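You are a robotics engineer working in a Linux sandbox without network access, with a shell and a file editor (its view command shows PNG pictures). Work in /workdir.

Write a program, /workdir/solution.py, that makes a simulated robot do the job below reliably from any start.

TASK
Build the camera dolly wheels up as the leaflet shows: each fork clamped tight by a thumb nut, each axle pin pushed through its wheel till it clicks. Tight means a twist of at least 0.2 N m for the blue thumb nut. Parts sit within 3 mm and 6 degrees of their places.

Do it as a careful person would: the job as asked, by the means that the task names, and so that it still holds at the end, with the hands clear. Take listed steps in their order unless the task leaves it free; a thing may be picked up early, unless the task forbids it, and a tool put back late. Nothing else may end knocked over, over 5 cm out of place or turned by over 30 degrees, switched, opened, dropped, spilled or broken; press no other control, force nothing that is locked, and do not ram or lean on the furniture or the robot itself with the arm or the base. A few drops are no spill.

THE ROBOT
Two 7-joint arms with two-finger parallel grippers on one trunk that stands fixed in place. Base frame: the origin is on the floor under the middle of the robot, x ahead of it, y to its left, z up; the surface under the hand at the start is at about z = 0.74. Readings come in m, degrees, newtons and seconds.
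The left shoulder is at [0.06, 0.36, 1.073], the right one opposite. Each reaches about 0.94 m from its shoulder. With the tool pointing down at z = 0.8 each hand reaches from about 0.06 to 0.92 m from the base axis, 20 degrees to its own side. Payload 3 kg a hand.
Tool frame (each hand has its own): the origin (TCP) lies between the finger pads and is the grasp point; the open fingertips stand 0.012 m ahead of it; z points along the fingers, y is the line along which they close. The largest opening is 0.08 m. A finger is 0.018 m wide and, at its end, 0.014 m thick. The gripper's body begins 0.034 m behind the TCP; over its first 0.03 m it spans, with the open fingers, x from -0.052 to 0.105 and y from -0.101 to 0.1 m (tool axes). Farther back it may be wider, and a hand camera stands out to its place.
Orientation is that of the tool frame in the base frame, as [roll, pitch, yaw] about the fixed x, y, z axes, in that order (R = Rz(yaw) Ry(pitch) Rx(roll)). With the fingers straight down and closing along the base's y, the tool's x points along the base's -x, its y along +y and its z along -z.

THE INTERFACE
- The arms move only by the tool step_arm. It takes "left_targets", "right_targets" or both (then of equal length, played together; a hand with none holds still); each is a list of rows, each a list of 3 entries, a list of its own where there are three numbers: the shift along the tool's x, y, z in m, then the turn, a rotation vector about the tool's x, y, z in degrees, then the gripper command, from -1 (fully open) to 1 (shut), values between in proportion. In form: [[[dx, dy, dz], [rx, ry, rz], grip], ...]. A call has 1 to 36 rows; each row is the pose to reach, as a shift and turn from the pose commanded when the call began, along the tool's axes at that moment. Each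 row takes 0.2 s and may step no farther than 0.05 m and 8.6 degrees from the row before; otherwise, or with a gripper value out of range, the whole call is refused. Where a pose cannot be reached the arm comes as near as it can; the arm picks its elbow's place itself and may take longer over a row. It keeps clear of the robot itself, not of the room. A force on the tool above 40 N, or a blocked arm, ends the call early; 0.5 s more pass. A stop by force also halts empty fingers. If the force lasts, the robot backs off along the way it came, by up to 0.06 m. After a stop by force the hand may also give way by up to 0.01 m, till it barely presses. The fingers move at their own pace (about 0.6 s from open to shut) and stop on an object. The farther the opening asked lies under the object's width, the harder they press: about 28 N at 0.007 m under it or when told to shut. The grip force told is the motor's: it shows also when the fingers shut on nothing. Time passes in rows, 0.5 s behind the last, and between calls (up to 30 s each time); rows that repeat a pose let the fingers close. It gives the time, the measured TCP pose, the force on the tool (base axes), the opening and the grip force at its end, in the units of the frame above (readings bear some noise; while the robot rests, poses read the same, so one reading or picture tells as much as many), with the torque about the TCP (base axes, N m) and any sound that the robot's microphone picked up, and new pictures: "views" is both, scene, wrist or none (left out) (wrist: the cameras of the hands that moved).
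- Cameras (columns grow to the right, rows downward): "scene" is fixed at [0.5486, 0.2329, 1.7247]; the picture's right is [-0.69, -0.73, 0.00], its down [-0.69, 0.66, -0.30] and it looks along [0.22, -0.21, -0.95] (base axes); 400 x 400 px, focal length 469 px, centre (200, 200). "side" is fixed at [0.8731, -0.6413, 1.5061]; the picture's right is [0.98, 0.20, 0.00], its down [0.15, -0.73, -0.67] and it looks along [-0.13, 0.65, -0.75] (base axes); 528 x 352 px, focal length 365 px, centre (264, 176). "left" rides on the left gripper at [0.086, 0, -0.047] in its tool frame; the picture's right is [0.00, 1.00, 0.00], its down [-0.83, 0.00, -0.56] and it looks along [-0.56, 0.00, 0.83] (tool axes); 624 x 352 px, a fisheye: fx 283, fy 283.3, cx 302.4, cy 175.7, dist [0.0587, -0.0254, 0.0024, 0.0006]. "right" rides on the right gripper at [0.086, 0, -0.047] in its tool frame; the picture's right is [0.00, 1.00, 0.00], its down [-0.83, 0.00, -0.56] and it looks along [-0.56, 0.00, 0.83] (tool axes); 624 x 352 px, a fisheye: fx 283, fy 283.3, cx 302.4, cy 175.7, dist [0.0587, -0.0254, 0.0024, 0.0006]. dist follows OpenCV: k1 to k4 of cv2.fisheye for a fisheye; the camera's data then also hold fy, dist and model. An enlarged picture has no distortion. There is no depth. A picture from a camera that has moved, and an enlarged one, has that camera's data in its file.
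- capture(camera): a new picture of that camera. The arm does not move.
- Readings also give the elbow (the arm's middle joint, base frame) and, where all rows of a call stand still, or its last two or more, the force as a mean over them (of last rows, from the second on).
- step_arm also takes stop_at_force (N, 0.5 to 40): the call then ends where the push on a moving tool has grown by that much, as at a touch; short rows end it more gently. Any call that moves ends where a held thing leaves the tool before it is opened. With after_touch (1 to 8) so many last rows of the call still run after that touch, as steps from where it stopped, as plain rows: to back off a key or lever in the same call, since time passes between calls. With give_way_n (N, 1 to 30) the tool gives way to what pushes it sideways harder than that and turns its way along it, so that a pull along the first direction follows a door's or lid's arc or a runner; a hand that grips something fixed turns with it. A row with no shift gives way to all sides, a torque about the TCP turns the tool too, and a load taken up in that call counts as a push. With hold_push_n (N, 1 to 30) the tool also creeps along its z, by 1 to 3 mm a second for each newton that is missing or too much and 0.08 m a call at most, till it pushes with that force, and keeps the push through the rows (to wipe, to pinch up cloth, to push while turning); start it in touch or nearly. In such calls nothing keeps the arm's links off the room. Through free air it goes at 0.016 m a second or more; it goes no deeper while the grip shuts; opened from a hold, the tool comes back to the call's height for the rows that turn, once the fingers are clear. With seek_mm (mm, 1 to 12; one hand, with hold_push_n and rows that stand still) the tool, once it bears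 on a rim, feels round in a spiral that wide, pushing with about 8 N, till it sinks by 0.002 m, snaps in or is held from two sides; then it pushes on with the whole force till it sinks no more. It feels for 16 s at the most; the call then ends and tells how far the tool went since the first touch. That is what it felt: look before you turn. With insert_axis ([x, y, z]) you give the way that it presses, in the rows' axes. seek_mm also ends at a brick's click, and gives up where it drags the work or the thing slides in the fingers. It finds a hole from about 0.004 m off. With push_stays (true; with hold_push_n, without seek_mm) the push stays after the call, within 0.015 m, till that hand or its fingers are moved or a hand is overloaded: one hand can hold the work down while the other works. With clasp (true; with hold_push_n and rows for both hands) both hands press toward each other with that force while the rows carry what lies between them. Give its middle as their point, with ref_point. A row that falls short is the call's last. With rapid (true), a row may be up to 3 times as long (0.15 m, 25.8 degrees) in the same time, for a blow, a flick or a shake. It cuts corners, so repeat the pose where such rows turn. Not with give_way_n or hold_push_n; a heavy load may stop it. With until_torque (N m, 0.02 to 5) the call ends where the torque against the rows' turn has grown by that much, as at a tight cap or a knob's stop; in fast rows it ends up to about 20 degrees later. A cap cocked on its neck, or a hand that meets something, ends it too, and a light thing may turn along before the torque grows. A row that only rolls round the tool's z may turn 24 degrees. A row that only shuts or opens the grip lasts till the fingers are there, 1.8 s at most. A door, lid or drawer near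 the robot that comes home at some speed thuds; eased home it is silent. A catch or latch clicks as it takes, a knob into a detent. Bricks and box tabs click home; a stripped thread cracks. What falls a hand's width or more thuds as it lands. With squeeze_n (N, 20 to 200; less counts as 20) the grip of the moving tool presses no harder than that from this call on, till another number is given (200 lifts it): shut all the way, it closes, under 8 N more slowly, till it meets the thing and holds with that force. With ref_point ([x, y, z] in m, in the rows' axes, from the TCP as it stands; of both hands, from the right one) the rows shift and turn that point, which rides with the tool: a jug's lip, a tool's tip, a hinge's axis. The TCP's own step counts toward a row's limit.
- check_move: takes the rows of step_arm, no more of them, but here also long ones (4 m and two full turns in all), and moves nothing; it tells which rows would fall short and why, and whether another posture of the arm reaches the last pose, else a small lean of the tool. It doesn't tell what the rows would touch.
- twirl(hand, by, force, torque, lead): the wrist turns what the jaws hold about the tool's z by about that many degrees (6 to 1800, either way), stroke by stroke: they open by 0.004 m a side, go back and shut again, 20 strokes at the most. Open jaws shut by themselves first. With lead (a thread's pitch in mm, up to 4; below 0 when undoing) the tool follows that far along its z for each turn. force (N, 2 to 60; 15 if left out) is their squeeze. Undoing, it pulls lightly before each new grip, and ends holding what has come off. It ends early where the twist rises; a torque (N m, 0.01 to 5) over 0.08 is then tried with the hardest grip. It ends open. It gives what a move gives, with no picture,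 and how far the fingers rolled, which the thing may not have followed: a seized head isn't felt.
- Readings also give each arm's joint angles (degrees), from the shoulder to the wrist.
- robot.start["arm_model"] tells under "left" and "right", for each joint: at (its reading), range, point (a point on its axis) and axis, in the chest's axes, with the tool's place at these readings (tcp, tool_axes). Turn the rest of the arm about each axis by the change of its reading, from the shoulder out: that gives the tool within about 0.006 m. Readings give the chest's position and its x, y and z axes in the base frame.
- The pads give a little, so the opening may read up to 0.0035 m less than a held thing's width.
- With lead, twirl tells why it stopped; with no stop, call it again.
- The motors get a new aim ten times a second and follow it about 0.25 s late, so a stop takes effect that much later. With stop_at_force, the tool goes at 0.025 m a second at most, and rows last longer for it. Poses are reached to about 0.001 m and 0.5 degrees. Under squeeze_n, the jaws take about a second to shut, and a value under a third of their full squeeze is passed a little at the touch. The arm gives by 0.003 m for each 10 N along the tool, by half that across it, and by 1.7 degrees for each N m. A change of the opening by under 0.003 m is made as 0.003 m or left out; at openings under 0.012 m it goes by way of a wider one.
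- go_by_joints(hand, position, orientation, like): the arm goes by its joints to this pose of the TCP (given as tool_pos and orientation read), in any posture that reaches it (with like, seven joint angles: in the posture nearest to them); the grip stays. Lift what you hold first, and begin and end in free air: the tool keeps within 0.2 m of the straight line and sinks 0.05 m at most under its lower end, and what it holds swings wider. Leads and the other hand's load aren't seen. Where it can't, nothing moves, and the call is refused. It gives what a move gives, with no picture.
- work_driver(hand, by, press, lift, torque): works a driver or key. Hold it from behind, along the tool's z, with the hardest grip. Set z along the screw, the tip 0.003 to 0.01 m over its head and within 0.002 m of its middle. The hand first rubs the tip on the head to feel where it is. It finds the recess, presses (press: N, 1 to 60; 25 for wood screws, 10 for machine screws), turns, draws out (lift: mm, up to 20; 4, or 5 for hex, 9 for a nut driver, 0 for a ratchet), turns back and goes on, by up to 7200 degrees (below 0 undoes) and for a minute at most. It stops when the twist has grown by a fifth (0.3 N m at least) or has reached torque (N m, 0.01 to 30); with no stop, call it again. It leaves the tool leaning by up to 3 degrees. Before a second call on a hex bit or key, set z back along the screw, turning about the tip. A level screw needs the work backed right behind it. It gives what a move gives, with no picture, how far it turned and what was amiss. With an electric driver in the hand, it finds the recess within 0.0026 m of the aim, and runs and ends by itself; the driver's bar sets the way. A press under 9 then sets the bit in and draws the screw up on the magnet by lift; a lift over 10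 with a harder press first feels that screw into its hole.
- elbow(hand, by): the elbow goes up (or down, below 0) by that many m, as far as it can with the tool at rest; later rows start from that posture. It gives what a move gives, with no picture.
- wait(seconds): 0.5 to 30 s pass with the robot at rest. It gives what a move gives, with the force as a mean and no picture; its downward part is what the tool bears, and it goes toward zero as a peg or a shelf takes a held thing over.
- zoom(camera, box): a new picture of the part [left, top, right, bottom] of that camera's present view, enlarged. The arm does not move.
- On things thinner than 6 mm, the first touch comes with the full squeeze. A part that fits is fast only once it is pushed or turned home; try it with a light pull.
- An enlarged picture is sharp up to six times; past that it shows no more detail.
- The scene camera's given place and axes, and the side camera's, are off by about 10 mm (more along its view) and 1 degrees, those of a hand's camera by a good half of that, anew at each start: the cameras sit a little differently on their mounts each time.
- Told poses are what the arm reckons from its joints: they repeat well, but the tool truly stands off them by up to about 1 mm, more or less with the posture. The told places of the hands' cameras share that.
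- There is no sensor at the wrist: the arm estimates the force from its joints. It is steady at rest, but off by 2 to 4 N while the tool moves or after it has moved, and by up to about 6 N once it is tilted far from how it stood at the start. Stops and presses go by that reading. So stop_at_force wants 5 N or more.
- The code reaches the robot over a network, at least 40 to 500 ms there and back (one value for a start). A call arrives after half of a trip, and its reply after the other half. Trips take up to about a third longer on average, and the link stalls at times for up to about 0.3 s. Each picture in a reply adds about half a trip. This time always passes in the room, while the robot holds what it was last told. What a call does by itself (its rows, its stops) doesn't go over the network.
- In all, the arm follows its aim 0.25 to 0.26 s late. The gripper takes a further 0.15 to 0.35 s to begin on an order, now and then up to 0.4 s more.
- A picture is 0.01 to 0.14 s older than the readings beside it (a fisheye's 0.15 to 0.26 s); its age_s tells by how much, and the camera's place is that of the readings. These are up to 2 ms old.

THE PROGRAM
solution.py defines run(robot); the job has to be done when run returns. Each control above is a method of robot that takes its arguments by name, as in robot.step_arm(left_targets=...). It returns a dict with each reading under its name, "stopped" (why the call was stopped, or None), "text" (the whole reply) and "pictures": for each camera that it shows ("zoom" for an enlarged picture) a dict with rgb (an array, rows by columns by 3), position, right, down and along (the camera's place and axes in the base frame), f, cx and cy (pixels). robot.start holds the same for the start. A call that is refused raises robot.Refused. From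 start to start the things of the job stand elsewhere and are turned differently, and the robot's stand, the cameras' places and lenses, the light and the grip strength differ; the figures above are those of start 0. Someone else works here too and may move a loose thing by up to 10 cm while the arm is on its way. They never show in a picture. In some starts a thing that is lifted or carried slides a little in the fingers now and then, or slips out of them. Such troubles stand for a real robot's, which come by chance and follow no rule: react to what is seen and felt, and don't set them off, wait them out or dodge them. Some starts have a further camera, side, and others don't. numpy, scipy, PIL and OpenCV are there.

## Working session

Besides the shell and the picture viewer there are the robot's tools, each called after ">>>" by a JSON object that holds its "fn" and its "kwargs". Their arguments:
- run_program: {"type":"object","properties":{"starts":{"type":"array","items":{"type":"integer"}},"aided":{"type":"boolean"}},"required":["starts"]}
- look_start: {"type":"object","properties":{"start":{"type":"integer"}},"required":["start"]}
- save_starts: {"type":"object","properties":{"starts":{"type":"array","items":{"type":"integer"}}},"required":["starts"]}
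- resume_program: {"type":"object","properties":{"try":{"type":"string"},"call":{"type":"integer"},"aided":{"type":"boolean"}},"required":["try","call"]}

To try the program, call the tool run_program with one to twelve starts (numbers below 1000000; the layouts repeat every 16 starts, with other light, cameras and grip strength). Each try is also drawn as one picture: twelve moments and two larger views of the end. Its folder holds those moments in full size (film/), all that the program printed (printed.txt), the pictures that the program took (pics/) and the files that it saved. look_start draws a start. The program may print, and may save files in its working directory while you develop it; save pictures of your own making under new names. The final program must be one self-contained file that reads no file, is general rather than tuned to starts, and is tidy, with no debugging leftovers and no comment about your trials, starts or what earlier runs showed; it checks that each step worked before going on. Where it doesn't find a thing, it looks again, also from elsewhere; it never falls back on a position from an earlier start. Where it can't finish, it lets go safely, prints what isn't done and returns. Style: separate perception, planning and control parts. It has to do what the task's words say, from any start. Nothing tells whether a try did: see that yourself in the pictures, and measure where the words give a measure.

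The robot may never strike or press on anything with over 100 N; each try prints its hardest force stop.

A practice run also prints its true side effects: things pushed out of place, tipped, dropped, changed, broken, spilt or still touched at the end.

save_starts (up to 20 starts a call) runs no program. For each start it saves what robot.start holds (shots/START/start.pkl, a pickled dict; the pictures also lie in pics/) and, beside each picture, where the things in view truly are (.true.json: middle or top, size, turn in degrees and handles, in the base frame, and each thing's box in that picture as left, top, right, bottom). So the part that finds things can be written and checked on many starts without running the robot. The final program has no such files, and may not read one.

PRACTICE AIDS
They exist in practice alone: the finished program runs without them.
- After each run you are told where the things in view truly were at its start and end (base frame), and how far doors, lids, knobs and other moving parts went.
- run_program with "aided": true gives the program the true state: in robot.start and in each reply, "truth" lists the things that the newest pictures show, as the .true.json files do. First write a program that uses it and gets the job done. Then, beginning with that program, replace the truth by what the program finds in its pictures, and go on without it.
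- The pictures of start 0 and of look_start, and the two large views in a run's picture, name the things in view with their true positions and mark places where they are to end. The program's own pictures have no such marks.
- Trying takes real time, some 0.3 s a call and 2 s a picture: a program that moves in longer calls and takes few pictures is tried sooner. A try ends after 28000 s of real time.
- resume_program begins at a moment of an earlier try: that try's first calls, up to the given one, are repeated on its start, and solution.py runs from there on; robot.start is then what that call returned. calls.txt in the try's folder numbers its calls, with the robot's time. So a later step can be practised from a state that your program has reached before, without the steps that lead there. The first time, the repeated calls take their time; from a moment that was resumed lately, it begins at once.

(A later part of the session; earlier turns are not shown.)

```bash
cd /workdir && ls && wc -l src/*.py
```

```text
__pycache__
build.sh
dev
lay.py
lg.sh
m1.png
m2.png
mont.py
o1.txt
o2.txt
pics
runs
shots
solution.py
src
src_v1
start0
  105 src/00_head.py
  233 src/10_shapes.py
  195 src/20_vision.py
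  176 src/25_find.py
  152 src/30_planning.py
  183 src/32_grasps.py
   73 src/35_drag.py
  139 src/40_control.py
  198 src/50_lookout.py
  337 src/60_job.py
 1791 total
```

```bash
cd /workdir && cat src/00_head.py src/10_shapes.py src/20_vision.py
```

```text
"""Builds the camera dolly wheels up: forks, thumb nuts, wheels, axle pins, in the leaflet's order.

Lengths are in mm and angles in degrees; a pose is a 4 x 4 matrix in the robot's base frame.
The parts of this file: geometry, part shapes, perception, planning, control and the job itself.
"""
import copy
import itertools
from collections import deque, namedtuple
from contextlib import contextmanager
from functools import partial

import cv2
import numpy as np
from scipy.optimize import least_squares
from scipy.spatial.transform import Rotation

# ----------------------------------------------------------------------------------------------
# Geometry
# ----------------------------------------------------------------------------------------------

X, Y, Z = np.eye(3)


def pose(place=(0, 0, 0), yaw=0.0, rotation=None):
    result = np.eye(4)
    c, s = np.cos(np.radians(yaw)), np.sin(np.radians(yaw))
    result[:3, :3] = [[c, -s, 0], [s, c, 0], [0, 0, 1]] if rotation is None else rotation
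    result[:3, 3] = place
    return result


def turn(vector):
    """The pose that turns by a rotation vector."""
    return pose(rotation=cv2.Rodrigues(np.radians(np.asarray(vector, float)))[0])


def inverse(frame):
    return pose(-frame[:3, :3].T @ frame[:3, 3], rotation=frame[:3, :3].T)


def apply(frame, points):
    return np.asarray(points, float) @ frame[:3, :3].T + frame[:3, 3]


def shifted(frame, shift):
    """The pose moved along the base's axes."""
    return pose(shift) @ frame


def nudged(frame, step):
    """The pose moved by three shifts and three turns along its own axes."""
    return frame @ pose(step[:3]) @ turn(step[3:])


def difference(start, end):
    """The step that nudges one pose into the other."""
    between = inverse(start) @ end
    return np.r_[between[:3, 3], Rotation.from_matrix(between[:3, :3]).as_rotvec(degrees=True)]


def within(first, second, distance, angle):
    step = difference(first, second)
    return np.linalg.norm(step[:3]) < distance and np.linalg.norm(step[3:]) < angle


def bearing(vector):
    return np.degrees(np.arctan2(vector[1], vector[0]))


def yaw_of(frame):
    return bearing(frame[:3, 0])


def wrapped(angle):
    return (angle + 180.0) % 360.0 - 180.0


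def unit(vectors):
    return vectors / (np.linalg.norm(vectors, axis=-1, keepdims=True) + 1e-12)


def best_of(scored, default=None):
    """The entry whose first item is the highest."""
    return max(scored, key=lambda entry: entry[0], default=default)


def cheapest(costed):
    """The entry whose first item is the lowest, if there is any."""
    return min(costed, key=lambda entry: entry[0], default=None)


def tool_pose(place, heading, lean=0.0):
    """Fingers down, the hand's camera looking along the heading; lean tips the fingers that way."""
    return pose(place, heading) @ turn((0, -lean, 0)) @ pose(rotation=np.diag([-1.0, 1.0, -1.0]))


def heading_of(tool):
    return bearing(tool[:3, 1]) - 90.0


def lean_of(tool):
    """The angle between the fingers and straight down."""
    return np.degrees(np.arccos(np.clip(-tool[2, 2], -1, 1)))


# ----------------------------------------------------------------------------------------------
# Part shapes
# ----------------------------------------------------------------------------------------------

TABLE_Z = 740.0
DECK_HALF = (124.9, 89.7)
DECK_TOP = 8.0
STUD_AT = (50.0, 60.0)
STUD_RADIUS = 4.0
STUD_HEIGHT = 13.0
DOWEL_X = 27.0
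WALLS = (40.0, 45.0, 65.0, 70.0)
SLOT_X = 55.0
FORK_TOP = 40.5
AXLE_Z = 32.0
NUT_SEAT_Z = 5.1
WHEEL_RADIUS = 25.1
PIN_HEAD = 18.0
PIN_SHAFT = 36.0


class Shape:
    """A rigid part as a camera sees it: edges, the sides of turned bodies and the solids that hide them.

    A row of edges holds a point, its tangent, the normals of the two faces and whether the edge is sharp.
    A row of sides holds a point of the axis, the axis, the radius there and the slope of the profile.
    """

    def __init__(self, spacing):
        self.spacing = spacing
        self.edges = np.zeros((0, 13))
        self.sides = np.zeros((0, 9))
        self.boxes = []
        self.rods = []
        self._sketches = {}

    @property
    def points(self):
        return self.edges[:, :3]

    def _add(self, points, tangents, face_a, face_b, sharp):
        columns = np.broadcast_arrays(points, tangents, face_a, face_b)
        flags = np.full((len(points), 1), float(sharp))
        self.edges = np.vstack([self.edges, np.hstack([*columns, flags])])

    def _shares(self, length):
        count = max(1, int(round(length / self.spacing)))
        return (np.arange(count)[:, None] + 0.5) / count

    def edge(self, start, end, face_a, face_b):
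        """A straight edge between two faces, given by their normals."""
        start, span = np.array(start, float), np.subtract(end, start)
        points = start + span * self._shares(np.linalg.norm(span))
        self._add(points, unit(span), face_a, face_b, True)

    def turned(self, origin, axis, profile, count, sharp=(), sides=True):
        """A body of revolution with a profile of (height, radius), its inside on the axis's side.

        The rings listed as sharp are edges wherever they show; the others only on the skyline.
        """
        origin, profile = np.array(origin, float), np.array(profile, float)
        first = unit(np.cross(axis, Y))
        angles = 2 * np.pi * (np.arange(count)[:, None] + 0.5) / count
        radial = np.cos(angles) * first + np.sin(angles) * np.cross(axis, first)
        slopes = unit(np.diff(profile, axis=0))
        faces = [along * radial - outward * axis for along, outward in slopes]
        for k in range(1, len(profile) - 1):
            points = origin + profile[k, 0] * axis + profile[k, 1] * radial
            self._add(points, np.cross(axis, radial), faces[k - 1], faces[k], k in sharp)
        for low, high, slope in zip(profile[:-1], profile[1:], slopes):
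            if sides and high[0] - low[0] > 1.5:
                for height, radius in low + (high - low) * self._shares(1.5 * np.linalg.norm(high - low)):
                    self.sides = np.vstack([self.sides, np.r_[origin + height * axis, axis, radius, slope]])

    def ring(self, centre, axis, radius, count):
        """A circle on a flat face."""
        self.turned(centre, axis, [(0, radius + 1), (0, radius), (0, 0)], count, sharp=(1,))

    def around(self, point, radius):
        """What lies of this shape within a radius of a point."""
        piece = copy.copy(self)
        piece.edges, piece.sides = (rows[np.linalg.norm(rows[:, :3] - point, axis=1) < radius]
                                    for rows in (self.edges, self.sides))
        piece._sketches = {}
        return piece

    def outline(self, eye):
        """Points and tangents of the edges that show from a place in the part's own frame."""
        sight = unit(eye - self.points)
        facing = np.stack([(sight * self.edges[:, k:k + 3]).sum(1) for k in (6, 9)])
        shows = (facing.max(0) > 0.05) & ((self.edges[:, 12] > 0) | (facing.min(0) < 0.05))
        points, tangents = [self.points[shows]], [self.edges[shows, 3:6]]
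        centre, axis = self.sides[:, :3], self.sides[:, 3:6]
        radius, along, outward = self.sides[:, 6:].T
        height = ((eye - centre) * axis).sum(1)
        across = eye - centre - height[:, None] * axis
        cosine = (radius + height * outward / along) / (np.linalg.norm(across, axis=1) + 1e-9)
        grazed = np.abs(cosine) < 0.95
        sine = np.sqrt(1 - np.clip(cosine, -1, 1) ** 2)
        for sign in (-1, 1):
            radial = cosine[:, None] * unit(across) + sign * sine[:, None] * np.cross(axis, unit(across))
            points.append((centre + radius[:, None] * radial)[grazed])
            tangents.append((along[:, None] * axis + outward[:, None] * radial)[grazed])
        points, tangents = np.vstack(points), np.vstack(tangents)
        free = ~self.hides(points, eye, -0.6)
        return points[free], tangents[free]

    def sketch(self, eye):
        """A thinned outline from about that place, kept for the next time."""
        pitch = 2.0 ** np.round(np.log2(np.linalg.norm(eye) / 7))
        key = tuple(np.round(eye / pitch) * pitch)
        if key not in self._sketches:
            points, tangents = self.outline(np.array(key))
            stride = 1 + len(points) // 120
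            self._sketches[key] = points[::stride].copy(), tangents[::stride].copy()
        return self._sketches[key]

    def hides(self, points, eye, margin):
        """Which points lie behind the part's solids, these grown by the margin."""
        hidden = np.zeros(len(points), bool)
        rays = eye - points + 1e-9
        for low, high in self.boxes:
            enter, leave = (np.subtract(low, margin) - points) / rays, (np.add(high, margin) - points) / rays
            near, far = np.minimum(enter, leave).max(1), np.maximum(enter, leave).min(1)
            hidden |= (far > np.maximum(near, 0)) & (near < 1)
        for origin, axis, low, high, radius in self.rods:
            height, rise = (points - origin) @ axis, rays @ axis + 1e-9
            enter, leave = (low - margin - height) / rise, (high + margin - height) / rise
            near, far = np.maximum(np.minimum(enter, leave), 0), np.minimum(np.maximum(enter, leave), 1)
            offset, drift = points - origin - np.outer(height, axis), rays - np.outer(rise, axis)
            closest = np.clip(-(offset * drift).sum(1) / (drift * drift).sum(1), near, far)
            hidden |= (far > near) & (np.linalg.norm(offset + closest[:, None] * drift, axis=1) < radius + margin)
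        return hidden


def deck_shape():
    """Origin under the middle, x along the long side."""
    shape, (long, short) = Shape(6.0), DECK_HALF
    for sign, (z, face) in itertools.product((-1, 1), ((DECK_TOP - 0.7, Z), (0.3, -Z))):
        shape.edge((13 - long, sign * short, z), (long - 13, sign * short, z), face, sign * Y)
        shape.edge((sign * long, 13 - short, z), (sign * long, short - 13, z), face, sign * X)
    for radius in (8.4, 4.35):
        shape.ring((0, 0, DECK_TOP + 0.3), Z, radius, 20)
    shape.spacing = 2.5
    stud = [(0, 0), (0, STUD_RADIUS), (STUD_HEIGHT - 1, STUD_RADIUS), (STUD_HEIGHT, STUD_RADIUS - 1), (STUD_HEIGHT, 0)]
    dowel = [(0, 0), (0, 3), (2.7, 3), (4, 1.85), (4, 0)]
    for end, side in itertools.product((-1, 1), repeat=2):
        foot = np.array([end * STUD_AT[0], side * STUD_AT[1], DECK_TOP])
        shape.turned(foot, Z, stud, 14, sharp=(3,))
        shape.rods.append((foot, Z, 0, STUD_HEIGHT - 0.5, STUD_RADIUS))
        shape.turned(foot + end * DOWEL_X * X, Z, dowel, 10, sharp=(2, 3), sides=False)
    return shape


def fork_shape():
    """Origin under the stud's hole, x toward the walls."""
    shape, tail, plate_half, wall_half = Shape(3.0), -14.0, 19.0, 18.0
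    for z, hole_z, end, face in ((4.0, 3.4, WALLS[0], Z), (0.25, 0.25, WALLS[-1], -Z)):
        shape.edge((tail, -plate_half, z), (tail, plate_half, z), face, -X)
        for sign in (-1, 1):
            shape.edge((tail, sign * plate_half, z), (end, sign * plate_half, z), face, sign * Y)
        shape.ring((0, 0, hole_z), face, 4.15, 14)
        shape.ring((DOWEL_X, 0, hole_z), face, 3.2, 12)
    shape.edge((WALLS[-1], -plate_half, 0.25), (WALLS[-1], plate_half, 0.25), -Z, X)
    shape.boxes.append(((tail, -plate_half, 0), (WALLS[-1], plate_half, 3.4)))
    for x, face in zip(WALLS, (-X, X, -X, X)):
        shape.edge((x, -wall_half, FORK_TOP), (x, wall_half, FORK_TOP), Z, face)
        shape.ring((x, 0, AXLE_Z), face, 4.5, 12)
        for sign in (-1, 1):
            shape.edge((x, sign * wall_half, 15), (x, sign * wall_half, FORK_TOP), sign * Y, face)
    for inner, outer in (WALLS[:2], WALLS[2:]):
        shape.boxes.append(((inner, -wall_half, 0), (outer, wall_half, FORK_TOP)))
        for sign in (-1, 1):
            shape.edge((inner, sign * wall_half, FORK_TOP), (outer, sign * wall_half, FORK_TOP), Z, sign * Y)
    shape.boxes.append(((WALLS[1], -wall_half, 0), (WALLS[2], wall_half, 8)))
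    return shape


def nut_shape():
    """Origin under the middle of its boss, z up."""
    shape = Shape(3.0)
    shape.turned((0, 0, 0), Z, [(0, 0), (0, 9), (4, 9)], 24, sharp=(1,))
    shape.turned((0, 0, 0), Z, [(4, 0), (4, 12.7), (16, 12.7), (16, 0)], 32, sharp=(1, 2))
    for z, face in ((0, -Z), (16, Z)):
        shape.ring((0, 0, z), face, 4.25, 24)
    shape.rods += [(np.zeros(3), Z, 4, 16, 12.7), (np.zeros(3), Z, 0, 4, 9)]
    return shape


def wheel_shape():
    """Origin in the middle, x along the axle."""
    shape, flank = Shape(3.0), [(7.0, 24.55), (9.0, 22.4), (9.0, 0.0)]
    shape.turned((0, 0, 0), X, [(-x, radius) for x, radius in flank[::-1]] + [(0, WHEEL_RADIUS)] + flank, 48)
    for sign, (x, radius, count) in itertools.product((-1, 1), ((8.5, 16.0, 24), (9.0, 9.5, 16), (9.0, 5.0, 12))):
        shape.ring((sign * x, 0, 0), sign * X, radius, count)
    shape.rods.append((np.zeros(3), X, -8.3, 8.3, 23.3))
    return shape


def pin_shape():
    """Origin where the shaft leaves the head, x toward the head."""
    shape = Shape(2.5)
    head = [(0, 0), (0, 7), (1, 8), (PIN_HEAD - 1, 8), (PIN_HEAD, 7), (PIN_HEAD, 0)]
    shape.turned((0, 0, 0), X, head, 24, sharp=(1,))
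    shape.turned((0, 0, 0), X, [(-PIN_SHAFT, 0), (-PIN_SHAFT, 1), (5.5 - PIN_SHAFT, 3), (0, 3)], 8)
    shape.rods.append((np.zeros(3), X, 0, PIN_HEAD, 8))
    return shape


def gripper_shape(opening):
    """The fingers and the gripper's body, in the tool frame."""
    shape = Shape(1.0)
    sections = ((0, 14.5, -6, 12), (3, 21, -14, -6), (5, 27, -34, -14))
    for sign, (near, far, top, bottom) in itertools.product((-1, 1), sections):
        low, high = sorted(sign * (opening / 2 + y) for y in (near, far))
        shape.boxes.append(((-9, low, top), (9, high, bottom)))
    shape.boxes.append(((-22, -100, -90), (22, 100, -34)))
    return shape


SHAPES = {"deck": deck_shape(), "fork": fork_shape(), "nut": nut_shape(), "wheel": wheel_shape(), "pin": pin_shape()}
MIDDLES = {"deck": (0, 0, 8), "fork": (28, 0, 15), "nut": (0, 0, 10), "wheel": (0, 0, 0), "pin": (-9, 0, 0)}
RADII = {"deck": 150.0, "fork": 48.0, "nut": 15.0, "wheel": 27.0, "pin": 28.0}


def middle(kind, frame):
    return apply(frame, MIDDLES[kind])


def lowest(kind, frame):
    return apply(frame, SHAPES[kind].points)[:, 2].min()


# ----------------------------------------------------------------------------------------------
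# Perception: laying a shape on the edges of a picture
# ----------------------------------------------------------------------------------------------

# How far each of a pose's six axes may stray in a fit.
RESTING = (30.0, 30.0, 0.3, 0.1, 0.1, 30.0)
LEVEL = (30.0, 30.0, 10.0, 1.0, 1.0, 30.0)
FREE = (20.0, 20.0, 20.0, 15.0, 15.0, 15.0)

DIRECTIONS = 8


def lens_project(lens, local):
    """Pixels of points given in a camera's own frame."""
    if "dist" not in lens:
        return local[..., :2] / np.maximum(local[..., 2:], 1.0) * lens["f"] + (lens["cx"], lens["cy"])
    off_axis = np.linalg.norm(local[..., :2], axis=-1, keepdims=True) + 1e-9
    angle = np.arctan2(off_axis, local[..., 2:])
    bent = angle * (1 + sum(k * angle ** (2 * n + 2) for n, k in enumerate(lens["dist"])))
    return local[..., :2] / off_axis * bent * (lens["f"], lens["fy"]) + (lens["cx"], lens["cy"])


class View:
    """A hand camera's picture, with the tool's pose, the camera's mount and what may hide a part."""

    def __init__(self, picture, tool, mount, opening):
        self.lens, self.rgb, self.tool = picture, picture["rgb"], tool
        self.remount(mount)
        self.blockers = [(gripper_shape(opening), tool)]
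        smooth = cv2.GaussianBlur(self.rgb.astype(np.float32), (0, 0), 0.8)
        red, green, blue = cv2.split(np.log(smooth + 14.0))
        tone = cv2.merge([(red + green + blue) / 3, 0.9 * (red - green), 0.9 * (blue - green)])
        self.slopes = [cv2.Sobel(tone, cv2.CV_32F, *order, scale=1 / 8) for order in ((1, 0), (0, 1))]
        self.grain = 0.002 + float(np.median(np.sqrt((self.slopes[0] ** 2 + self.slopes[1] ** 2).sum(2))))
        red, green, blue = cv2.split(np.log(smooth + 6.0))
        self.colours = {"nut": (blue - red > 0.5) & (blue - green > 0.15) & (green - red > 0.08),
                        "wheel": (green - red > 0.25) & (green - blue > 0.12),
                        "pin": (red - green > 0.55) & (red - green > 2.2 * (green - blue))}
        self._maps = {}

    def remount(self, mount):
        self.camera = self.tool @ mount
        self._to_camera = inverse(self.camera)

    def behind(self, things):
        """The same view, knowing that these things hide what lies behind them."""
        view = copy.copy(self)
        view.blockers = self.blockers + [(SHAPES[kind], frame) for kind, frame in things]
        return view

    def without(self, things):
        """The same view with the edges and the colour of these things wiped, so that they pass for no other."""
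        view = self.behind(things)
        kept = np.ones(self.rgb.shape[:2], np.uint8)
        view.colours = {kind: mask.astype(np.uint8) for kind, mask in self.colours.items()}
        for kind, frame in things:
            pixels = np.rint(self.outline(SHAPES[kind], frame, blocked=False)[1]).astype(np.int32)
            for pixel in pixels.tolist():
                cv2.circle(kept, pixel, int(1.5 + 1.8 * self.scale(frame[:3, 3])), 0, -1)
            if kind in view.colours:
                cv2.fillConvexPoly(view.colours[kind], cv2.convexHull(pixels), 0)
        view.colours = {kind: mask * kept for kind, mask in view.colours.items()}
        view.slopes, view._maps = [slope * kept[..., None] for slope in self.slopes], {}
        return view

    def project(self, points):
        return lens_project(self.lens, apply(self._to_camera, points))

    def inside(self, pixels, border=3):
        return ((pixels >= border) & (pixels < np.array(self.rgb.shape[1::-1]) - border)).all(-1)

    def scale(self, point):
        """Pixels per mm near a point."""
        return self.lens["f"] / np.linalg.norm(point - self.camera[:3, 3])

    def on_plane(self, pixels, height):
        """Where the rays of pixels meet a level plane."""
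        flat = (np.asarray(pixels, float) - (self.lens["cx"], self.lens["cy"])) / self.lens["f"]
        rays, eye = np.c_[flat, np.ones(len(flat))] @ self.camera[:3, :3].T, self.camera[:3, 3]
        return eye + rays * (height - eye[2]) / np.minimum(rays[:, 2:], -0.05)

    def unblocked(self, points):
        free = np.ones(len(points), bool)
        for shape, frame in self.blockers:
            back = inverse(frame)
            free &= ~shape.hides(apply(back, points), apply(back, self.camera[:3, 3]), 0.4)
        return free

    def outline(self, shape, frame, rough=False, blocked=True):
        """The shape's edge points that show, in its own frame, with their pixels and normals."""
        eye = apply(inverse(frame), self.camera[:3, 3])
        points, tangents = shape.sketch(eye) if rough else shape.outline(eye)
        world = apply(frame, points)
        pixels = self.project(world)
        run = self.project(apply(frame, points + tangents)) - pixels
        keep = np.linalg.norm(run, axis=1) > 0.25 * self.scale(frame[:3, 3])
        if blocked:
            keep &= self.inside(pixels) & self.unblocked(world)
        return points[keep], pixels[keep], unit(run[keep])[:, ::-1] * (1, -1)

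    def edge_maps(self, slack):
        """For each direction, how clearly an edge lies across it within so many pixels."""
        if slack not in self._maps:
            angles = np.pi * np.arange(DIRECTIONS) / DIRECTIONS
            xx, xy, yy = ((a * b).sum(2) for a, b in itertools.combinations_with_replacement(self.slopes, 2))
            across = [np.sqrt(np.abs(c * c * xx + 2 * c * s * xy + s * s * yy)).astype(np.float32)
                      for c, s in zip(np.cos(angles), np.sin(angles))]
            disc = cv2.getStructuringElement(cv2.MORPH_ELLIPSE, (2 * slack + 1,) * 2)
            maps = []
            for k in range(DIRECTIONS):
                clear = np.maximum(across[k] - 1.3 * across[k - DIRECTIONS // 2], 0) ** 2
                maps.append(cv2.blur(cv2.dilate(clear / (clear + (3 * self.grain) ** 2), disc), (3, 3)))
            maps = np.array(maps) - 0.5 * np.mean(maps, axis=0)
            maps[:, [0, -1], :] = maps[:, :, [0, -1]] = 0.1
            self._maps[slack] = maps
        return self._maps[slack]

    def nearest_edges(self, pixels, normals, span):
        """For each pixel the offset along its normal to the likeliest edge, and that edge's clearness."""
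        steps = np.arange(-np.ceil(span) - 1, np.ceil(span) + 1.1, 0.5)
        spots = (pixels[:, None] + steps[:, None] * normals[:, None]).astype(np.float32)
        sx, sy = (cv2.remap(slope, spots, None, cv2.INTER_CUBIC, borderMode=cv2.BORDER_REPLICATE)
                  for slope in self.slopes)
        nx, ny = normals[:, 0, None, None], normals[:, 1, None, None]
        across, along = np.linalg.norm(sx * nx + sy * ny, axis=2), np.linalg.norm(sx * ny - sy * nx, axis=2)
        before, centre, after = across[:, :-2], across[:, 1:-1], across[:, 2:]
        clear = np.maximum(centre - along[:, 1:-1], 0) * ((centre >= before) & (centre > after))
        merit = np.sqrt(clear) * np.exp(-0.5 * (steps[1:-1] / (0.7 * span)) ** 2)
        best = np.arange(len(pixels)), merit.argmax(1)
        fraction = (before - after)[best] / (2 * (before - 2 * centre + after)[best] - 1e-9)
        clearness = clear[best] ** 2 / (clear[best] ** 2 + (2.5 * self.grain) ** 2)
        return steps[1:-1][best[1]] + 0.5 * np.clip(fraction, -1, 1), clearness


def best_shift(view, shape, frame, axes, half, step, blocked=True):
    """The score and the pose of the shape's best shift along two axes, on a grid."""
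    points, pixels, normals = view.outline(shape, frame, rough=True, blocked=blocked)
    world = apply(frame, points)
    if view.inside(pixels).sum() < 12:
        return -1.0, frame
    maps = view.edge_maps(max(1, int(round(0.5 * step * view.scale(frame[:3, 3])))))
    line = np.arange(-(half // step), half // step + 1) * step
    shifts = np.stack(np.meshgrid(line, line), axis=-1).reshape(-1, 2)
    rates = np.stack([view.project(world + axis) - pixels for axis in axes], axis=-1)
    columns, rows = np.rint(pixels[..., None] + rates @ shifts.T).astype(int).transpose(1, 0, 2)
    bins = np.rint(np.arctan2(normals[:, 1], normals[:, 0]) / np.pi * DIRECTIONS).astype(int) % DIRECTIONS
    scores = maps[bins[:, None], rows.clip(0, maps.shape[1] - 1), columns.clip(0, maps.shape[2] - 1)].mean(0)
    return scores.max(), shifted(frame, shifts[scores.argmax()] @ np.array(axes))


def leaders(scored, count, same=partial(within, distance=5.0, angle=11.0)):
    """The best few of the scored poses that differ from one another."""
    best = []
    for score, frame in sorted(scored, key=lambda entry: -entry[0]):
        if not any(same(frame, other) for _, other in best):
            best.append((score, frame))
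            if len(best) == count:
                break
    return best


def edge_equations(view, shape, frame, span):
    """Weighted rows and right sides that tie a step of the pose to the edges seen."""
    points, pixels, normals = view.outline(shape, frame)
    if len(points) < 8:
        return np.zeros((0, 6)), np.zeros(0)
    scale = view.scale(frame[:3, 3])
    span = max(span * scale, 1.5)
    offsets, clearness = view.nearest_edges(pixels, normals, span)
    pull = np.stack([((view.project(apply(frame, points + 0.1 * axis)) - pixels) * normals).sum(1) / 0.1
                     for axis in (X, Y, Z)], axis=1)
    weights = np.sqrt(clearness / (1 + (offsets / (0.4 * span)) ** 2) ** 2) / max(0.6 * scale, 1.5)
    return np.hstack([pull, np.radians(np.cross(points, pull))]) * weights[:, None], offsets * weights


def support(view, shape, frame):
    """The share of the shape's outline that edges in the picture bear out."""
    _, pixels, normals = view.outline(shape, frame)
    if len(pixels) < 20:
        return 0.0
    slack = max(0.45 * view.scale(frame[:3, 3]), 0.9)
    offsets, clearness = view.nearest_edges(pixels, normals, 1.5 * slack)
    return float(np.mean(clearness * np.exp(-0.5 * (offsets / slack) ** 4)))


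def fit(view, shape, start, spread, spans=(2.5, 2.0, 1.5, 1.0, 0.8, 0.6, 0.6)):
    """The support and the pose that lays the outline on edges, sought within ever smaller spans."""
    frame, spread = start, np.array(spread, float)
    for span in spans:
        rows, sides = edge_equations(view, shape, frame, span)
        rows, sides = np.vstack([rows, np.diag(1 / spread)]), np.r_[sides, difference(frame, start) / spread]
        frame = nudged(frame, np.linalg.lstsq(rows, sides, rcond=None)[0])
    return support(view, shape, frame), frame
```

```bash
cd /workdir && cat src/25_find.py src/30_planning.py
```

```text
# ----------------------------------------------------------------------------------------------
# Perception: finding parts in a view
# ----------------------------------------------------------------------------------------------

WORK_AREA = ((545.0, -520.0), (965.0, 460.0))
TILE = 44.0

# How well an outline must be borne out for a glimpse, a sighting and a plain sighting.
GLIMPSED = 0.33
SEEN = 0.42
PLAIN = 0.65

# Heights over the table and turns of things as they are laid out; rolls and pitches of fallen ones.
REST_Z = {"deck": 0.0, "fork": 0.0, "nut": 0.0, "wheel": 31.0, "pin": 15.5}
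YAWS = {"deck": range(0, 180, 4), "fork": range(0, 360, 10), "nut": [0], "wheel": range(0, 180, 10),
        "pin": range(0, 360, 12)}
TILTS = {"fork": [*itertools.product((-20, 0, 20), (-15, 0, 15)), (45, 0), (-45, 0), (0, 35), (0, -35),
                  (90, 0), (-90, 0), (0, 90), (180, 0), (180, -34)],
         "nut": [(0, pitch) for pitch in (0, 25, 55, 90, 120, 155, 180)],
         "wheel": [(0, pitch) for pitch in (0, 20, 45, 70, 90)],
         "pin": [(0, pitch) for pitch in (-50, -25, -5, 15, 45, 90)]}

COLOUR_SPOTS = {"nut": [(9 * c, 9 * s, z) for c, s in ((1, 0), (0, 1), (-1, 0), (0, -1)) for z in (7, 10, 13)],
                "wheel": [(x, 22 * np.sin(a), 22 * np.cos(a)) for x in (-5, 5) for a in np.arange(10) * np.pi / 5],
                "pin": [(x, y, z) for x in (4, 9, 14) for y in (-3, 3) for z in (-3, 3)]}
FORK_TAIL = SHAPES["fork"].around((0, 0, 0), 38.0)
IN_FINGERS = {"fork": (0.7, 10, 10, 15, 0.7, 0.7), "nut": (10, 0.7, 10, 0.7, 15, 0.01),
              "wheel": (0.7, 10, 10, 0.01, 0.7, 0.7), "pin": (10, 0.7, 10, 0.01, 15, 0.7)}

NOMINAL_MOUNT = pose((86.0, 0.0, -47.5), rotation=np.column_stack(
    [Y, unit(np.array([-0.8275, 0, -0.5615])), unit(np.array([-0.5615, 0, 0.8275]))]))
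MOUNT_SPREAD = np.array([6.0, 6.0, 6.0, 0.7, 0.7, 0.7])


def overlap(kind, first, second):
    """Whether two poses are too near for two parts of a kind."""
    return np.linalg.norm(middle(kind, first) - middle(kind, second)) < 0.5 * RADII[kind] + 12


def in_work_area(places):
    return np.all((places[..., :2] >= WORK_AREA[0]) & (places[..., :2] <= WORK_AREA[1]), axis=-1)


def at_rest(kind, frame):
    """The pose of a thing that lies there as it is laid out."""
    return pose((*frame[:2, 3], TABLE_Z + REST_Z[kind]), yaw_of(frame))


def is_at_rest(kind, frame):
    return np.abs(difference(frame, at_rest(kind, frame))).max() < 0.6


def shows_colour(view, kind, frame):
    """Whether a part shows its kind's colour there, if it has one."""
    if kind not in COLOUR_SPOTS:
        return True
    pixels = view.project(apply(frame, COLOUR_SPOTS[kind]))
    columns, rows = pixels[view.inside(pixels)].astype(int).T
    return view.colours[kind][rows, columns].sum() > 0.2 * len(pixels)


def shown_share(view, kind, frame):
    """How much of a part's outline lies in the picture, hidden by nothing."""
    whole, shown = (len(view.outline(SHAPES[kind], frame, True, blocked)[0]) for blocked in (False, True))
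    return shown / max(whole, 1)


def tiles(view, kind):
    """Places of the work area, a tile apart, that the view shows and where a part of this kind may lie."""
    if kind in COLOUR_SPOTS:
        pixels = np.argwhere(view.colours[kind][::2, ::2])[:, ::-1] * 2
        spots = np.vstack([view.on_plane(pixels, TABLE_Z + height) for height in (10, 35)])
        cells, counts = np.unique(np.round(spots[in_work_area(spots), :2] / TILE), axis=0, return_counts=True)
        return cells[counts >= 8] * TILE
    places = np.array(list(itertools.product(*(np.arange(low, high, TILE) for low, high in zip(*WORK_AREA)))))
    pixels = view.project(np.c_[places, np.full(len(places), TABLE_Z)])
    return places[view.inside(pixels, border=110 if kind == "deck" else 25)]


def rest_lies(kind):
    """The poses of a thing as it is laid out, its middle over the origin."""
    centred = pose(np.multiply(MIDDLES[kind], (-1, -1, 0)))
    return [pose((TABLE_Z + REST_Z[kind]) * Z, yaw) @ centred for yaw in YAWS[kind]]


def fallen_lies(kind):
    """The poses of a part that has fallen on the table or on something low, its middle over the origin."""
    tilts = [turn(pitch * Y) @ turn(roll * X) @ pose(np.negative(MIDDLES[kind])) for roll, pitch in TILTS[kind]]
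    heights = (6,) if kind == "fork" else (3, 22)
    return [pose((TABLE_Z + height - lowest(kind, tilt)) * Z, yaw) @ tilt
            for tilt in tilts for height in heights for yaw in range(0, 360, 12)]


def matches(view, kind, places, lies, spread, count):
    """Scored poses of parts of a kind that lie near these places in one of these ways, best first."""
    shape, found = SHAPES[kind], []
    scored = [best_shift(view, shape, shifted(lie, (*place, 0)), (X, Y), 0.56 * TILE, 3.5, blocked=False)
              for place in places for lie in lies]
    for _, start in leaders(scored, 3 * count):
        score, frame = fit(view, shape, start, spread, (4, 3, 3, 2.5, 2, 1.5, 1, 1))
        if kind == "fork":
            score = min(score, 1.4 * support(view, FORK_TAIL, frame))
        if (in_work_area(middle(kind, frame)) and -12 < lowest(kind, frame) - TABLE_Z < 60
                and shows_colour(view, kind, frame) and shown_share(view, kind, frame) > 0.6):
            found.append((score, frame))
    return leaders(found, count, partial(overlap, kind))


def detect(view, kind, spread=RESTING, count=5):
    """Scored poses of the things of a kind that lie as they are laid out, best first."""
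    return matches(view, kind, tiles(view, kind), rest_lies(kind), spread, count)


def detect_stray(view, kind, known, spot):
    """Scored poses of a part that is none of the known things, however it lies near a spot."""
    known = [(other, *fit(view, SHAPES[other], frame, LEVEL)) for other, frame in known
             if view.inside(view.project(middle(other, frame)), border=-80)]
    view = view.without([(other, frame) for other, score, frame in known if score >= GLIMPSED])
    found, places = detect(view, kind, count=2), tiles(view, kind)
    if kind == "fork":
        if found and found[0][0] >= PLAIN + 0.1:
            return found
        places = places[np.linalg.norm(places - spot[:2], axis=1) < 105]
    fallen = matches(view, kind, places, fallen_lies(kind), FREE, 8)
    return found + [(score - 0.04, frame) for score, frame in fallen]


def relocate(view, shape, frame, pivot, spread=RESTING, slack=14.0):
    """The support and the pose of a thing near where it is expected, maybe turned a little about a pivot."""
    best = fit(view, shape, frame, spread)
    if best[0] < PLAIN:
        starts = [pose(pivot, yaw) @ pose(-pivot) @ frame for yaw in range(-15, 16, 3)]
        scored = [best_shift(view, shape, start, (X, Y), slack, 1.5) for start in starts]
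        best = best_of([best] + [fit(view, shape, start, spread) for _, start in leaders(scored, 3)])
    return best


def held_pose(view, kind, frame):
    """The support and the pose of a part in the fingers, where it may have slid and swung."""
    shape = SHAPES[kind]
    best = fit(view, shape, frame, IN_FINGERS[kind])
    if best[0] < PLAIN:
        swings = [0] if kind == "wheel" else range(-30, 31, 5)
        starts = [view.tool @ turn(swing * Y) @ inverse(view.tool) @ frame for swing in swings]
        scored = [best_shift(view, shape, start, view.tool[:3, [0, 2]].T, 14.0, 1.5) for start in starts]
        best = best_of([best] + [fit(view, shape, start, IN_FINGERS[kind]) for _, start in leaders(scored, 4)])
    return best


def along_its_way(view, kind, seat, axis, length):
    """The support of a part that lies somewhere along an axis from a seat, and its step from that seat."""
    spread = np.r_[0.7 + 5 * np.abs(axis), np.ones(3)]
    score, frame = best_of(fit(view, SHAPES[kind], seat @ pose(way * axis), spread, (1.5, 1.2, 0.8, 0.6, 0.6))
                           for way in np.arange(0, length + 1, 2.0))
    return score * shows_colour(view, kind, frame), difference(seat, frame)


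def solve_mount(sightings):
    """The camera's mount, the pose of a fork on the table that it saw from several sides, and the misfit."""
    marks = [(view, *view.outline(SHAPES["fork"], frame, rough=True)[:2], view.scale(frame[:3, 3]))
             for view, frame in sightings]
    first = sightings[0][1]

    def poses(step):
        return nudged(NOMINAL_MOUNT, step[:6]), pose((*step[6:8], TABLE_Z), step[8])

    def misfits(step):
        mount, fork = poses(step)
        errors = [(lens_project(view.lens, apply(inverse(view.tool @ mount) @ fork, points)) - pixels).ravel() / scale
                  for view, points, pixels, scale in marks]
        return np.concatenate([0.6 * step[:6] / MOUNT_SPREAD] + errors)

    result = least_squares(misfits, np.r_[np.zeros(6), first[:2, 3], yaw_of(first)])
    return *poses(result.x), np.sqrt(np.mean(result.fun ** 2))


# ----------------------------------------------------------------------------------------------
# Planning: what the arms reach and what is known of the table
# ----------------------------------------------------------------------------------------------

SHOULDER = (60.0, 360.0, 1073.0)
WRIST_BACK = 207.0
WRIST_ASIDE = 88.0
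ARM_SPAN = 703.0
ROLL_MIDDLE = -45.0
ROLL_SPAN = 150.0
MOST_INWARD = 26.0

STEPS = ("fork", "nut", "wheel", "pin")
SEATS = {"fork": pose(), "nut": pose((0, 0, NUT_SEAT_Z)), "wheel": pose((SLOT_X, 0, AXLE_Z)),
         "pin": pose((WALLS[-1], 0, AXLE_Z))}

# The room that a rack takes round a part that it holds: along x, along y, and its height.
RACKS = {"wheel": ((-28, 28), (-34, 34), 22), "pin": ((-62, 46), (-30, 30), 0)}


class Reach:
    """Which tool poses an arm can take, and lines between them that keep its wrist in range."""

    def __init__(self, sign):
        self.sign = sign
        self.shoulder = np.array(SHOULDER) * (1, sign, 1)

    def excess(self, tool):
        """By how much a pose lies too far out; negative if it is within reach."""
        offset = tool[:3, 3] - WRIST_BACK * tool[:3, 2] - self.shoulder
        along = offset @ tool[:3, 2]
        return np.hypot(along, np.linalg.norm(offset - along * tool[:3, 2]) - WRIST_ASIDE) - ARM_SPAN

    def middle_heading(self, tool):
        return bearing(tool[:3, 3] - self.shoulder) + self.sign * ROLL_MIDDLE

    def roll(self, tool):
        """The wrist's roll from the middle of its range, counted like a heading."""
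        return wrapped(heading_of(tool) - self.middle_heading(tool))

    def twist(self, tool):
        """How far the hand is turned from looking straight out from the shoulder."""
        return abs(self.roll(tool) + self.sign * ROLL_MIDDLE)

    def allows(self, *tools):
        for tool in tools:
            outward, sideways, _ = np.degrees(tool[:3, 2] @ pose(yaw=bearing(tool[:3, 3] - self.shoulder))[:3, :3])
            if self.excess(tool) > 0 or outward < -MOST_INWARD or abs(self.roll(tool)) > ROLL_SPAN - abs(sideways):
                return False
        return True

    def path(self, corners, stride):
        """Poses along straight lines through the corners, in steps that the robot takes."""
        poses = []
        for start, end in zip(corners[:-1], corners[1:]):
            first, last = (self.middle_heading(tool) + self.roll(tool) for tool in (start, end))
            tilt_from, tilt_to = inverse(pose(start[:3, 3], first)) @ start, inverse(pose(end[:3, 3], last)) @ end
            tilt, shift = difference(tilt_from, tilt_to), end[:3, 3] - start[:3, 3]
            angle = abs(last - first) + np.linalg.norm(tilt)
            count = int(np.ceil(max(np.linalg.norm(shift) / stride, angle / 8.3) - 1e-6))
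            for share in np.arange(1, count + 1) / max(count, 1):
                frame = pose(start[:3, 3] + share * shift, first + share * (last - first))
                poses.append(frame @ nudged(tilt_from, share * tilt))
        return poses or [corners[-1]]


class Site:
    """One corner of the deck: the kinds of part mounted there, and whether the next is set on already."""

    def __init__(self, end, side):
        self.offset = pose((end * STUD_AT[0], side * STUD_AT[1], DECK_TOP), 0 if end > 0 else 180)
        self.landmarks = SHAPES["deck"].around(apply(self.offset, 25 * X), 62.0)
        self.name = ("near " if side > 0 else "far ") + ("left" if end > 0 else "right")
        self.parts = []
        self.begun = False


class Bench:
    """What is known of the things on the table."""

    def __init__(self):
        self.deck = None
        self.sites = [Site(end, side) for side in (1, -1) for end in (1, -1)]
        self.loose = {kind: [] for kind in STEPS}
        self.racked = []
        self.vanished = []
        self.failed_poses = []

    def seat(self, site, kind="fork"):
        return self.deck @ site.offset @ SEATS[kind]

    def due(self, kind):
        """The sites that are ready for a part of this kind."""
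        return [site for site in self.sites if len(site.parts) == STEPS.index(kind)]

    def lacks(self, kind):
        """Whether fewer parts of a kind are known than are still needed."""
        return len(self.loose[kind]) < sum(kind not in site.parts and not site.begun for site in self.sites)

    def mounted(self):
        return [(kind, self.seat(site, kind)) for site in self.sites for kind in site.parts]

    def things(self, without=None):
        """The kinds and poses of all that is known, but for one loose part."""
        loose = [(kind, part) for kind in STEPS for part in self.loose[kind] if part is not without]
        return [("deck", self.deck)] + self.mounted() + loose

    def knows(self, kind, part):
        return any(other == kind and overlap(kind, part, frame) for other, frame in self.things())

    def letdowns(self, kind, part):
        """How often a close look has not borne out a part that seemed to lie there."""
        return sum(other == kind and overlap(kind, part, frame) for other, frame in self.vanished)

    def failures(self, tool):
        """How often the hand has come to grief at about this pose."""
        return sum(within(failed, tool, 12.0, 25.0) for failed in self.failed_poses)

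    def note(self, kind, part):
        self.loose[kind].append(part)
        if kind in RACKS and is_at_rest(kind, part):
            self.racked.append((kind, part))

    def site_holding(self, kind, part):
        """The site on whose stud this nut sits or in whose fork this pin sticks, if any."""
        for site in self.due(kind) if kind in ("nut", "pin") else []:
            seat, axis = self.seat(site, kind), 2 if kind == "nut" else 0
            offset = difference(seat, part)[:3]
            if (seat[:3, axis] @ part[:3, axis] > 0.95 and -6 < offset[axis] < (14 if kind == "nut" else 30)
                    and np.linalg.norm(np.delete(offset, axis)) < 8):
                return site
        return None

    def forget(self, kind, part, gone=False):
        """Strikes a loose part off the list, and the rack round it if it is gone from its place."""
        self.loose[kind] = [other for other in self.loose[kind] if other is not part]
        self.racked = [entry for entry in self.racked if not (gone and entry[1] is part)]

    def rack_points(self):
        points = [np.zeros((0, 3))]
        for kind, part in self.racked:
            xs, ys, top = RACKS[kind]
            grid = itertools.product(np.linspace(*xs, 11), np.linspace(*ys, 9), [top - REST_Z[kind]])
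            points.append(apply(part, list(grid)))
        return np.vstack(points)

    def obstacles(self, without=None):
        """Points on everything but one loose part."""
        points = [apply(frame, SHAPES[kind].points) for kind, frame in self.things(without)]
        return np.vstack(points + [self.rack_points()])
```

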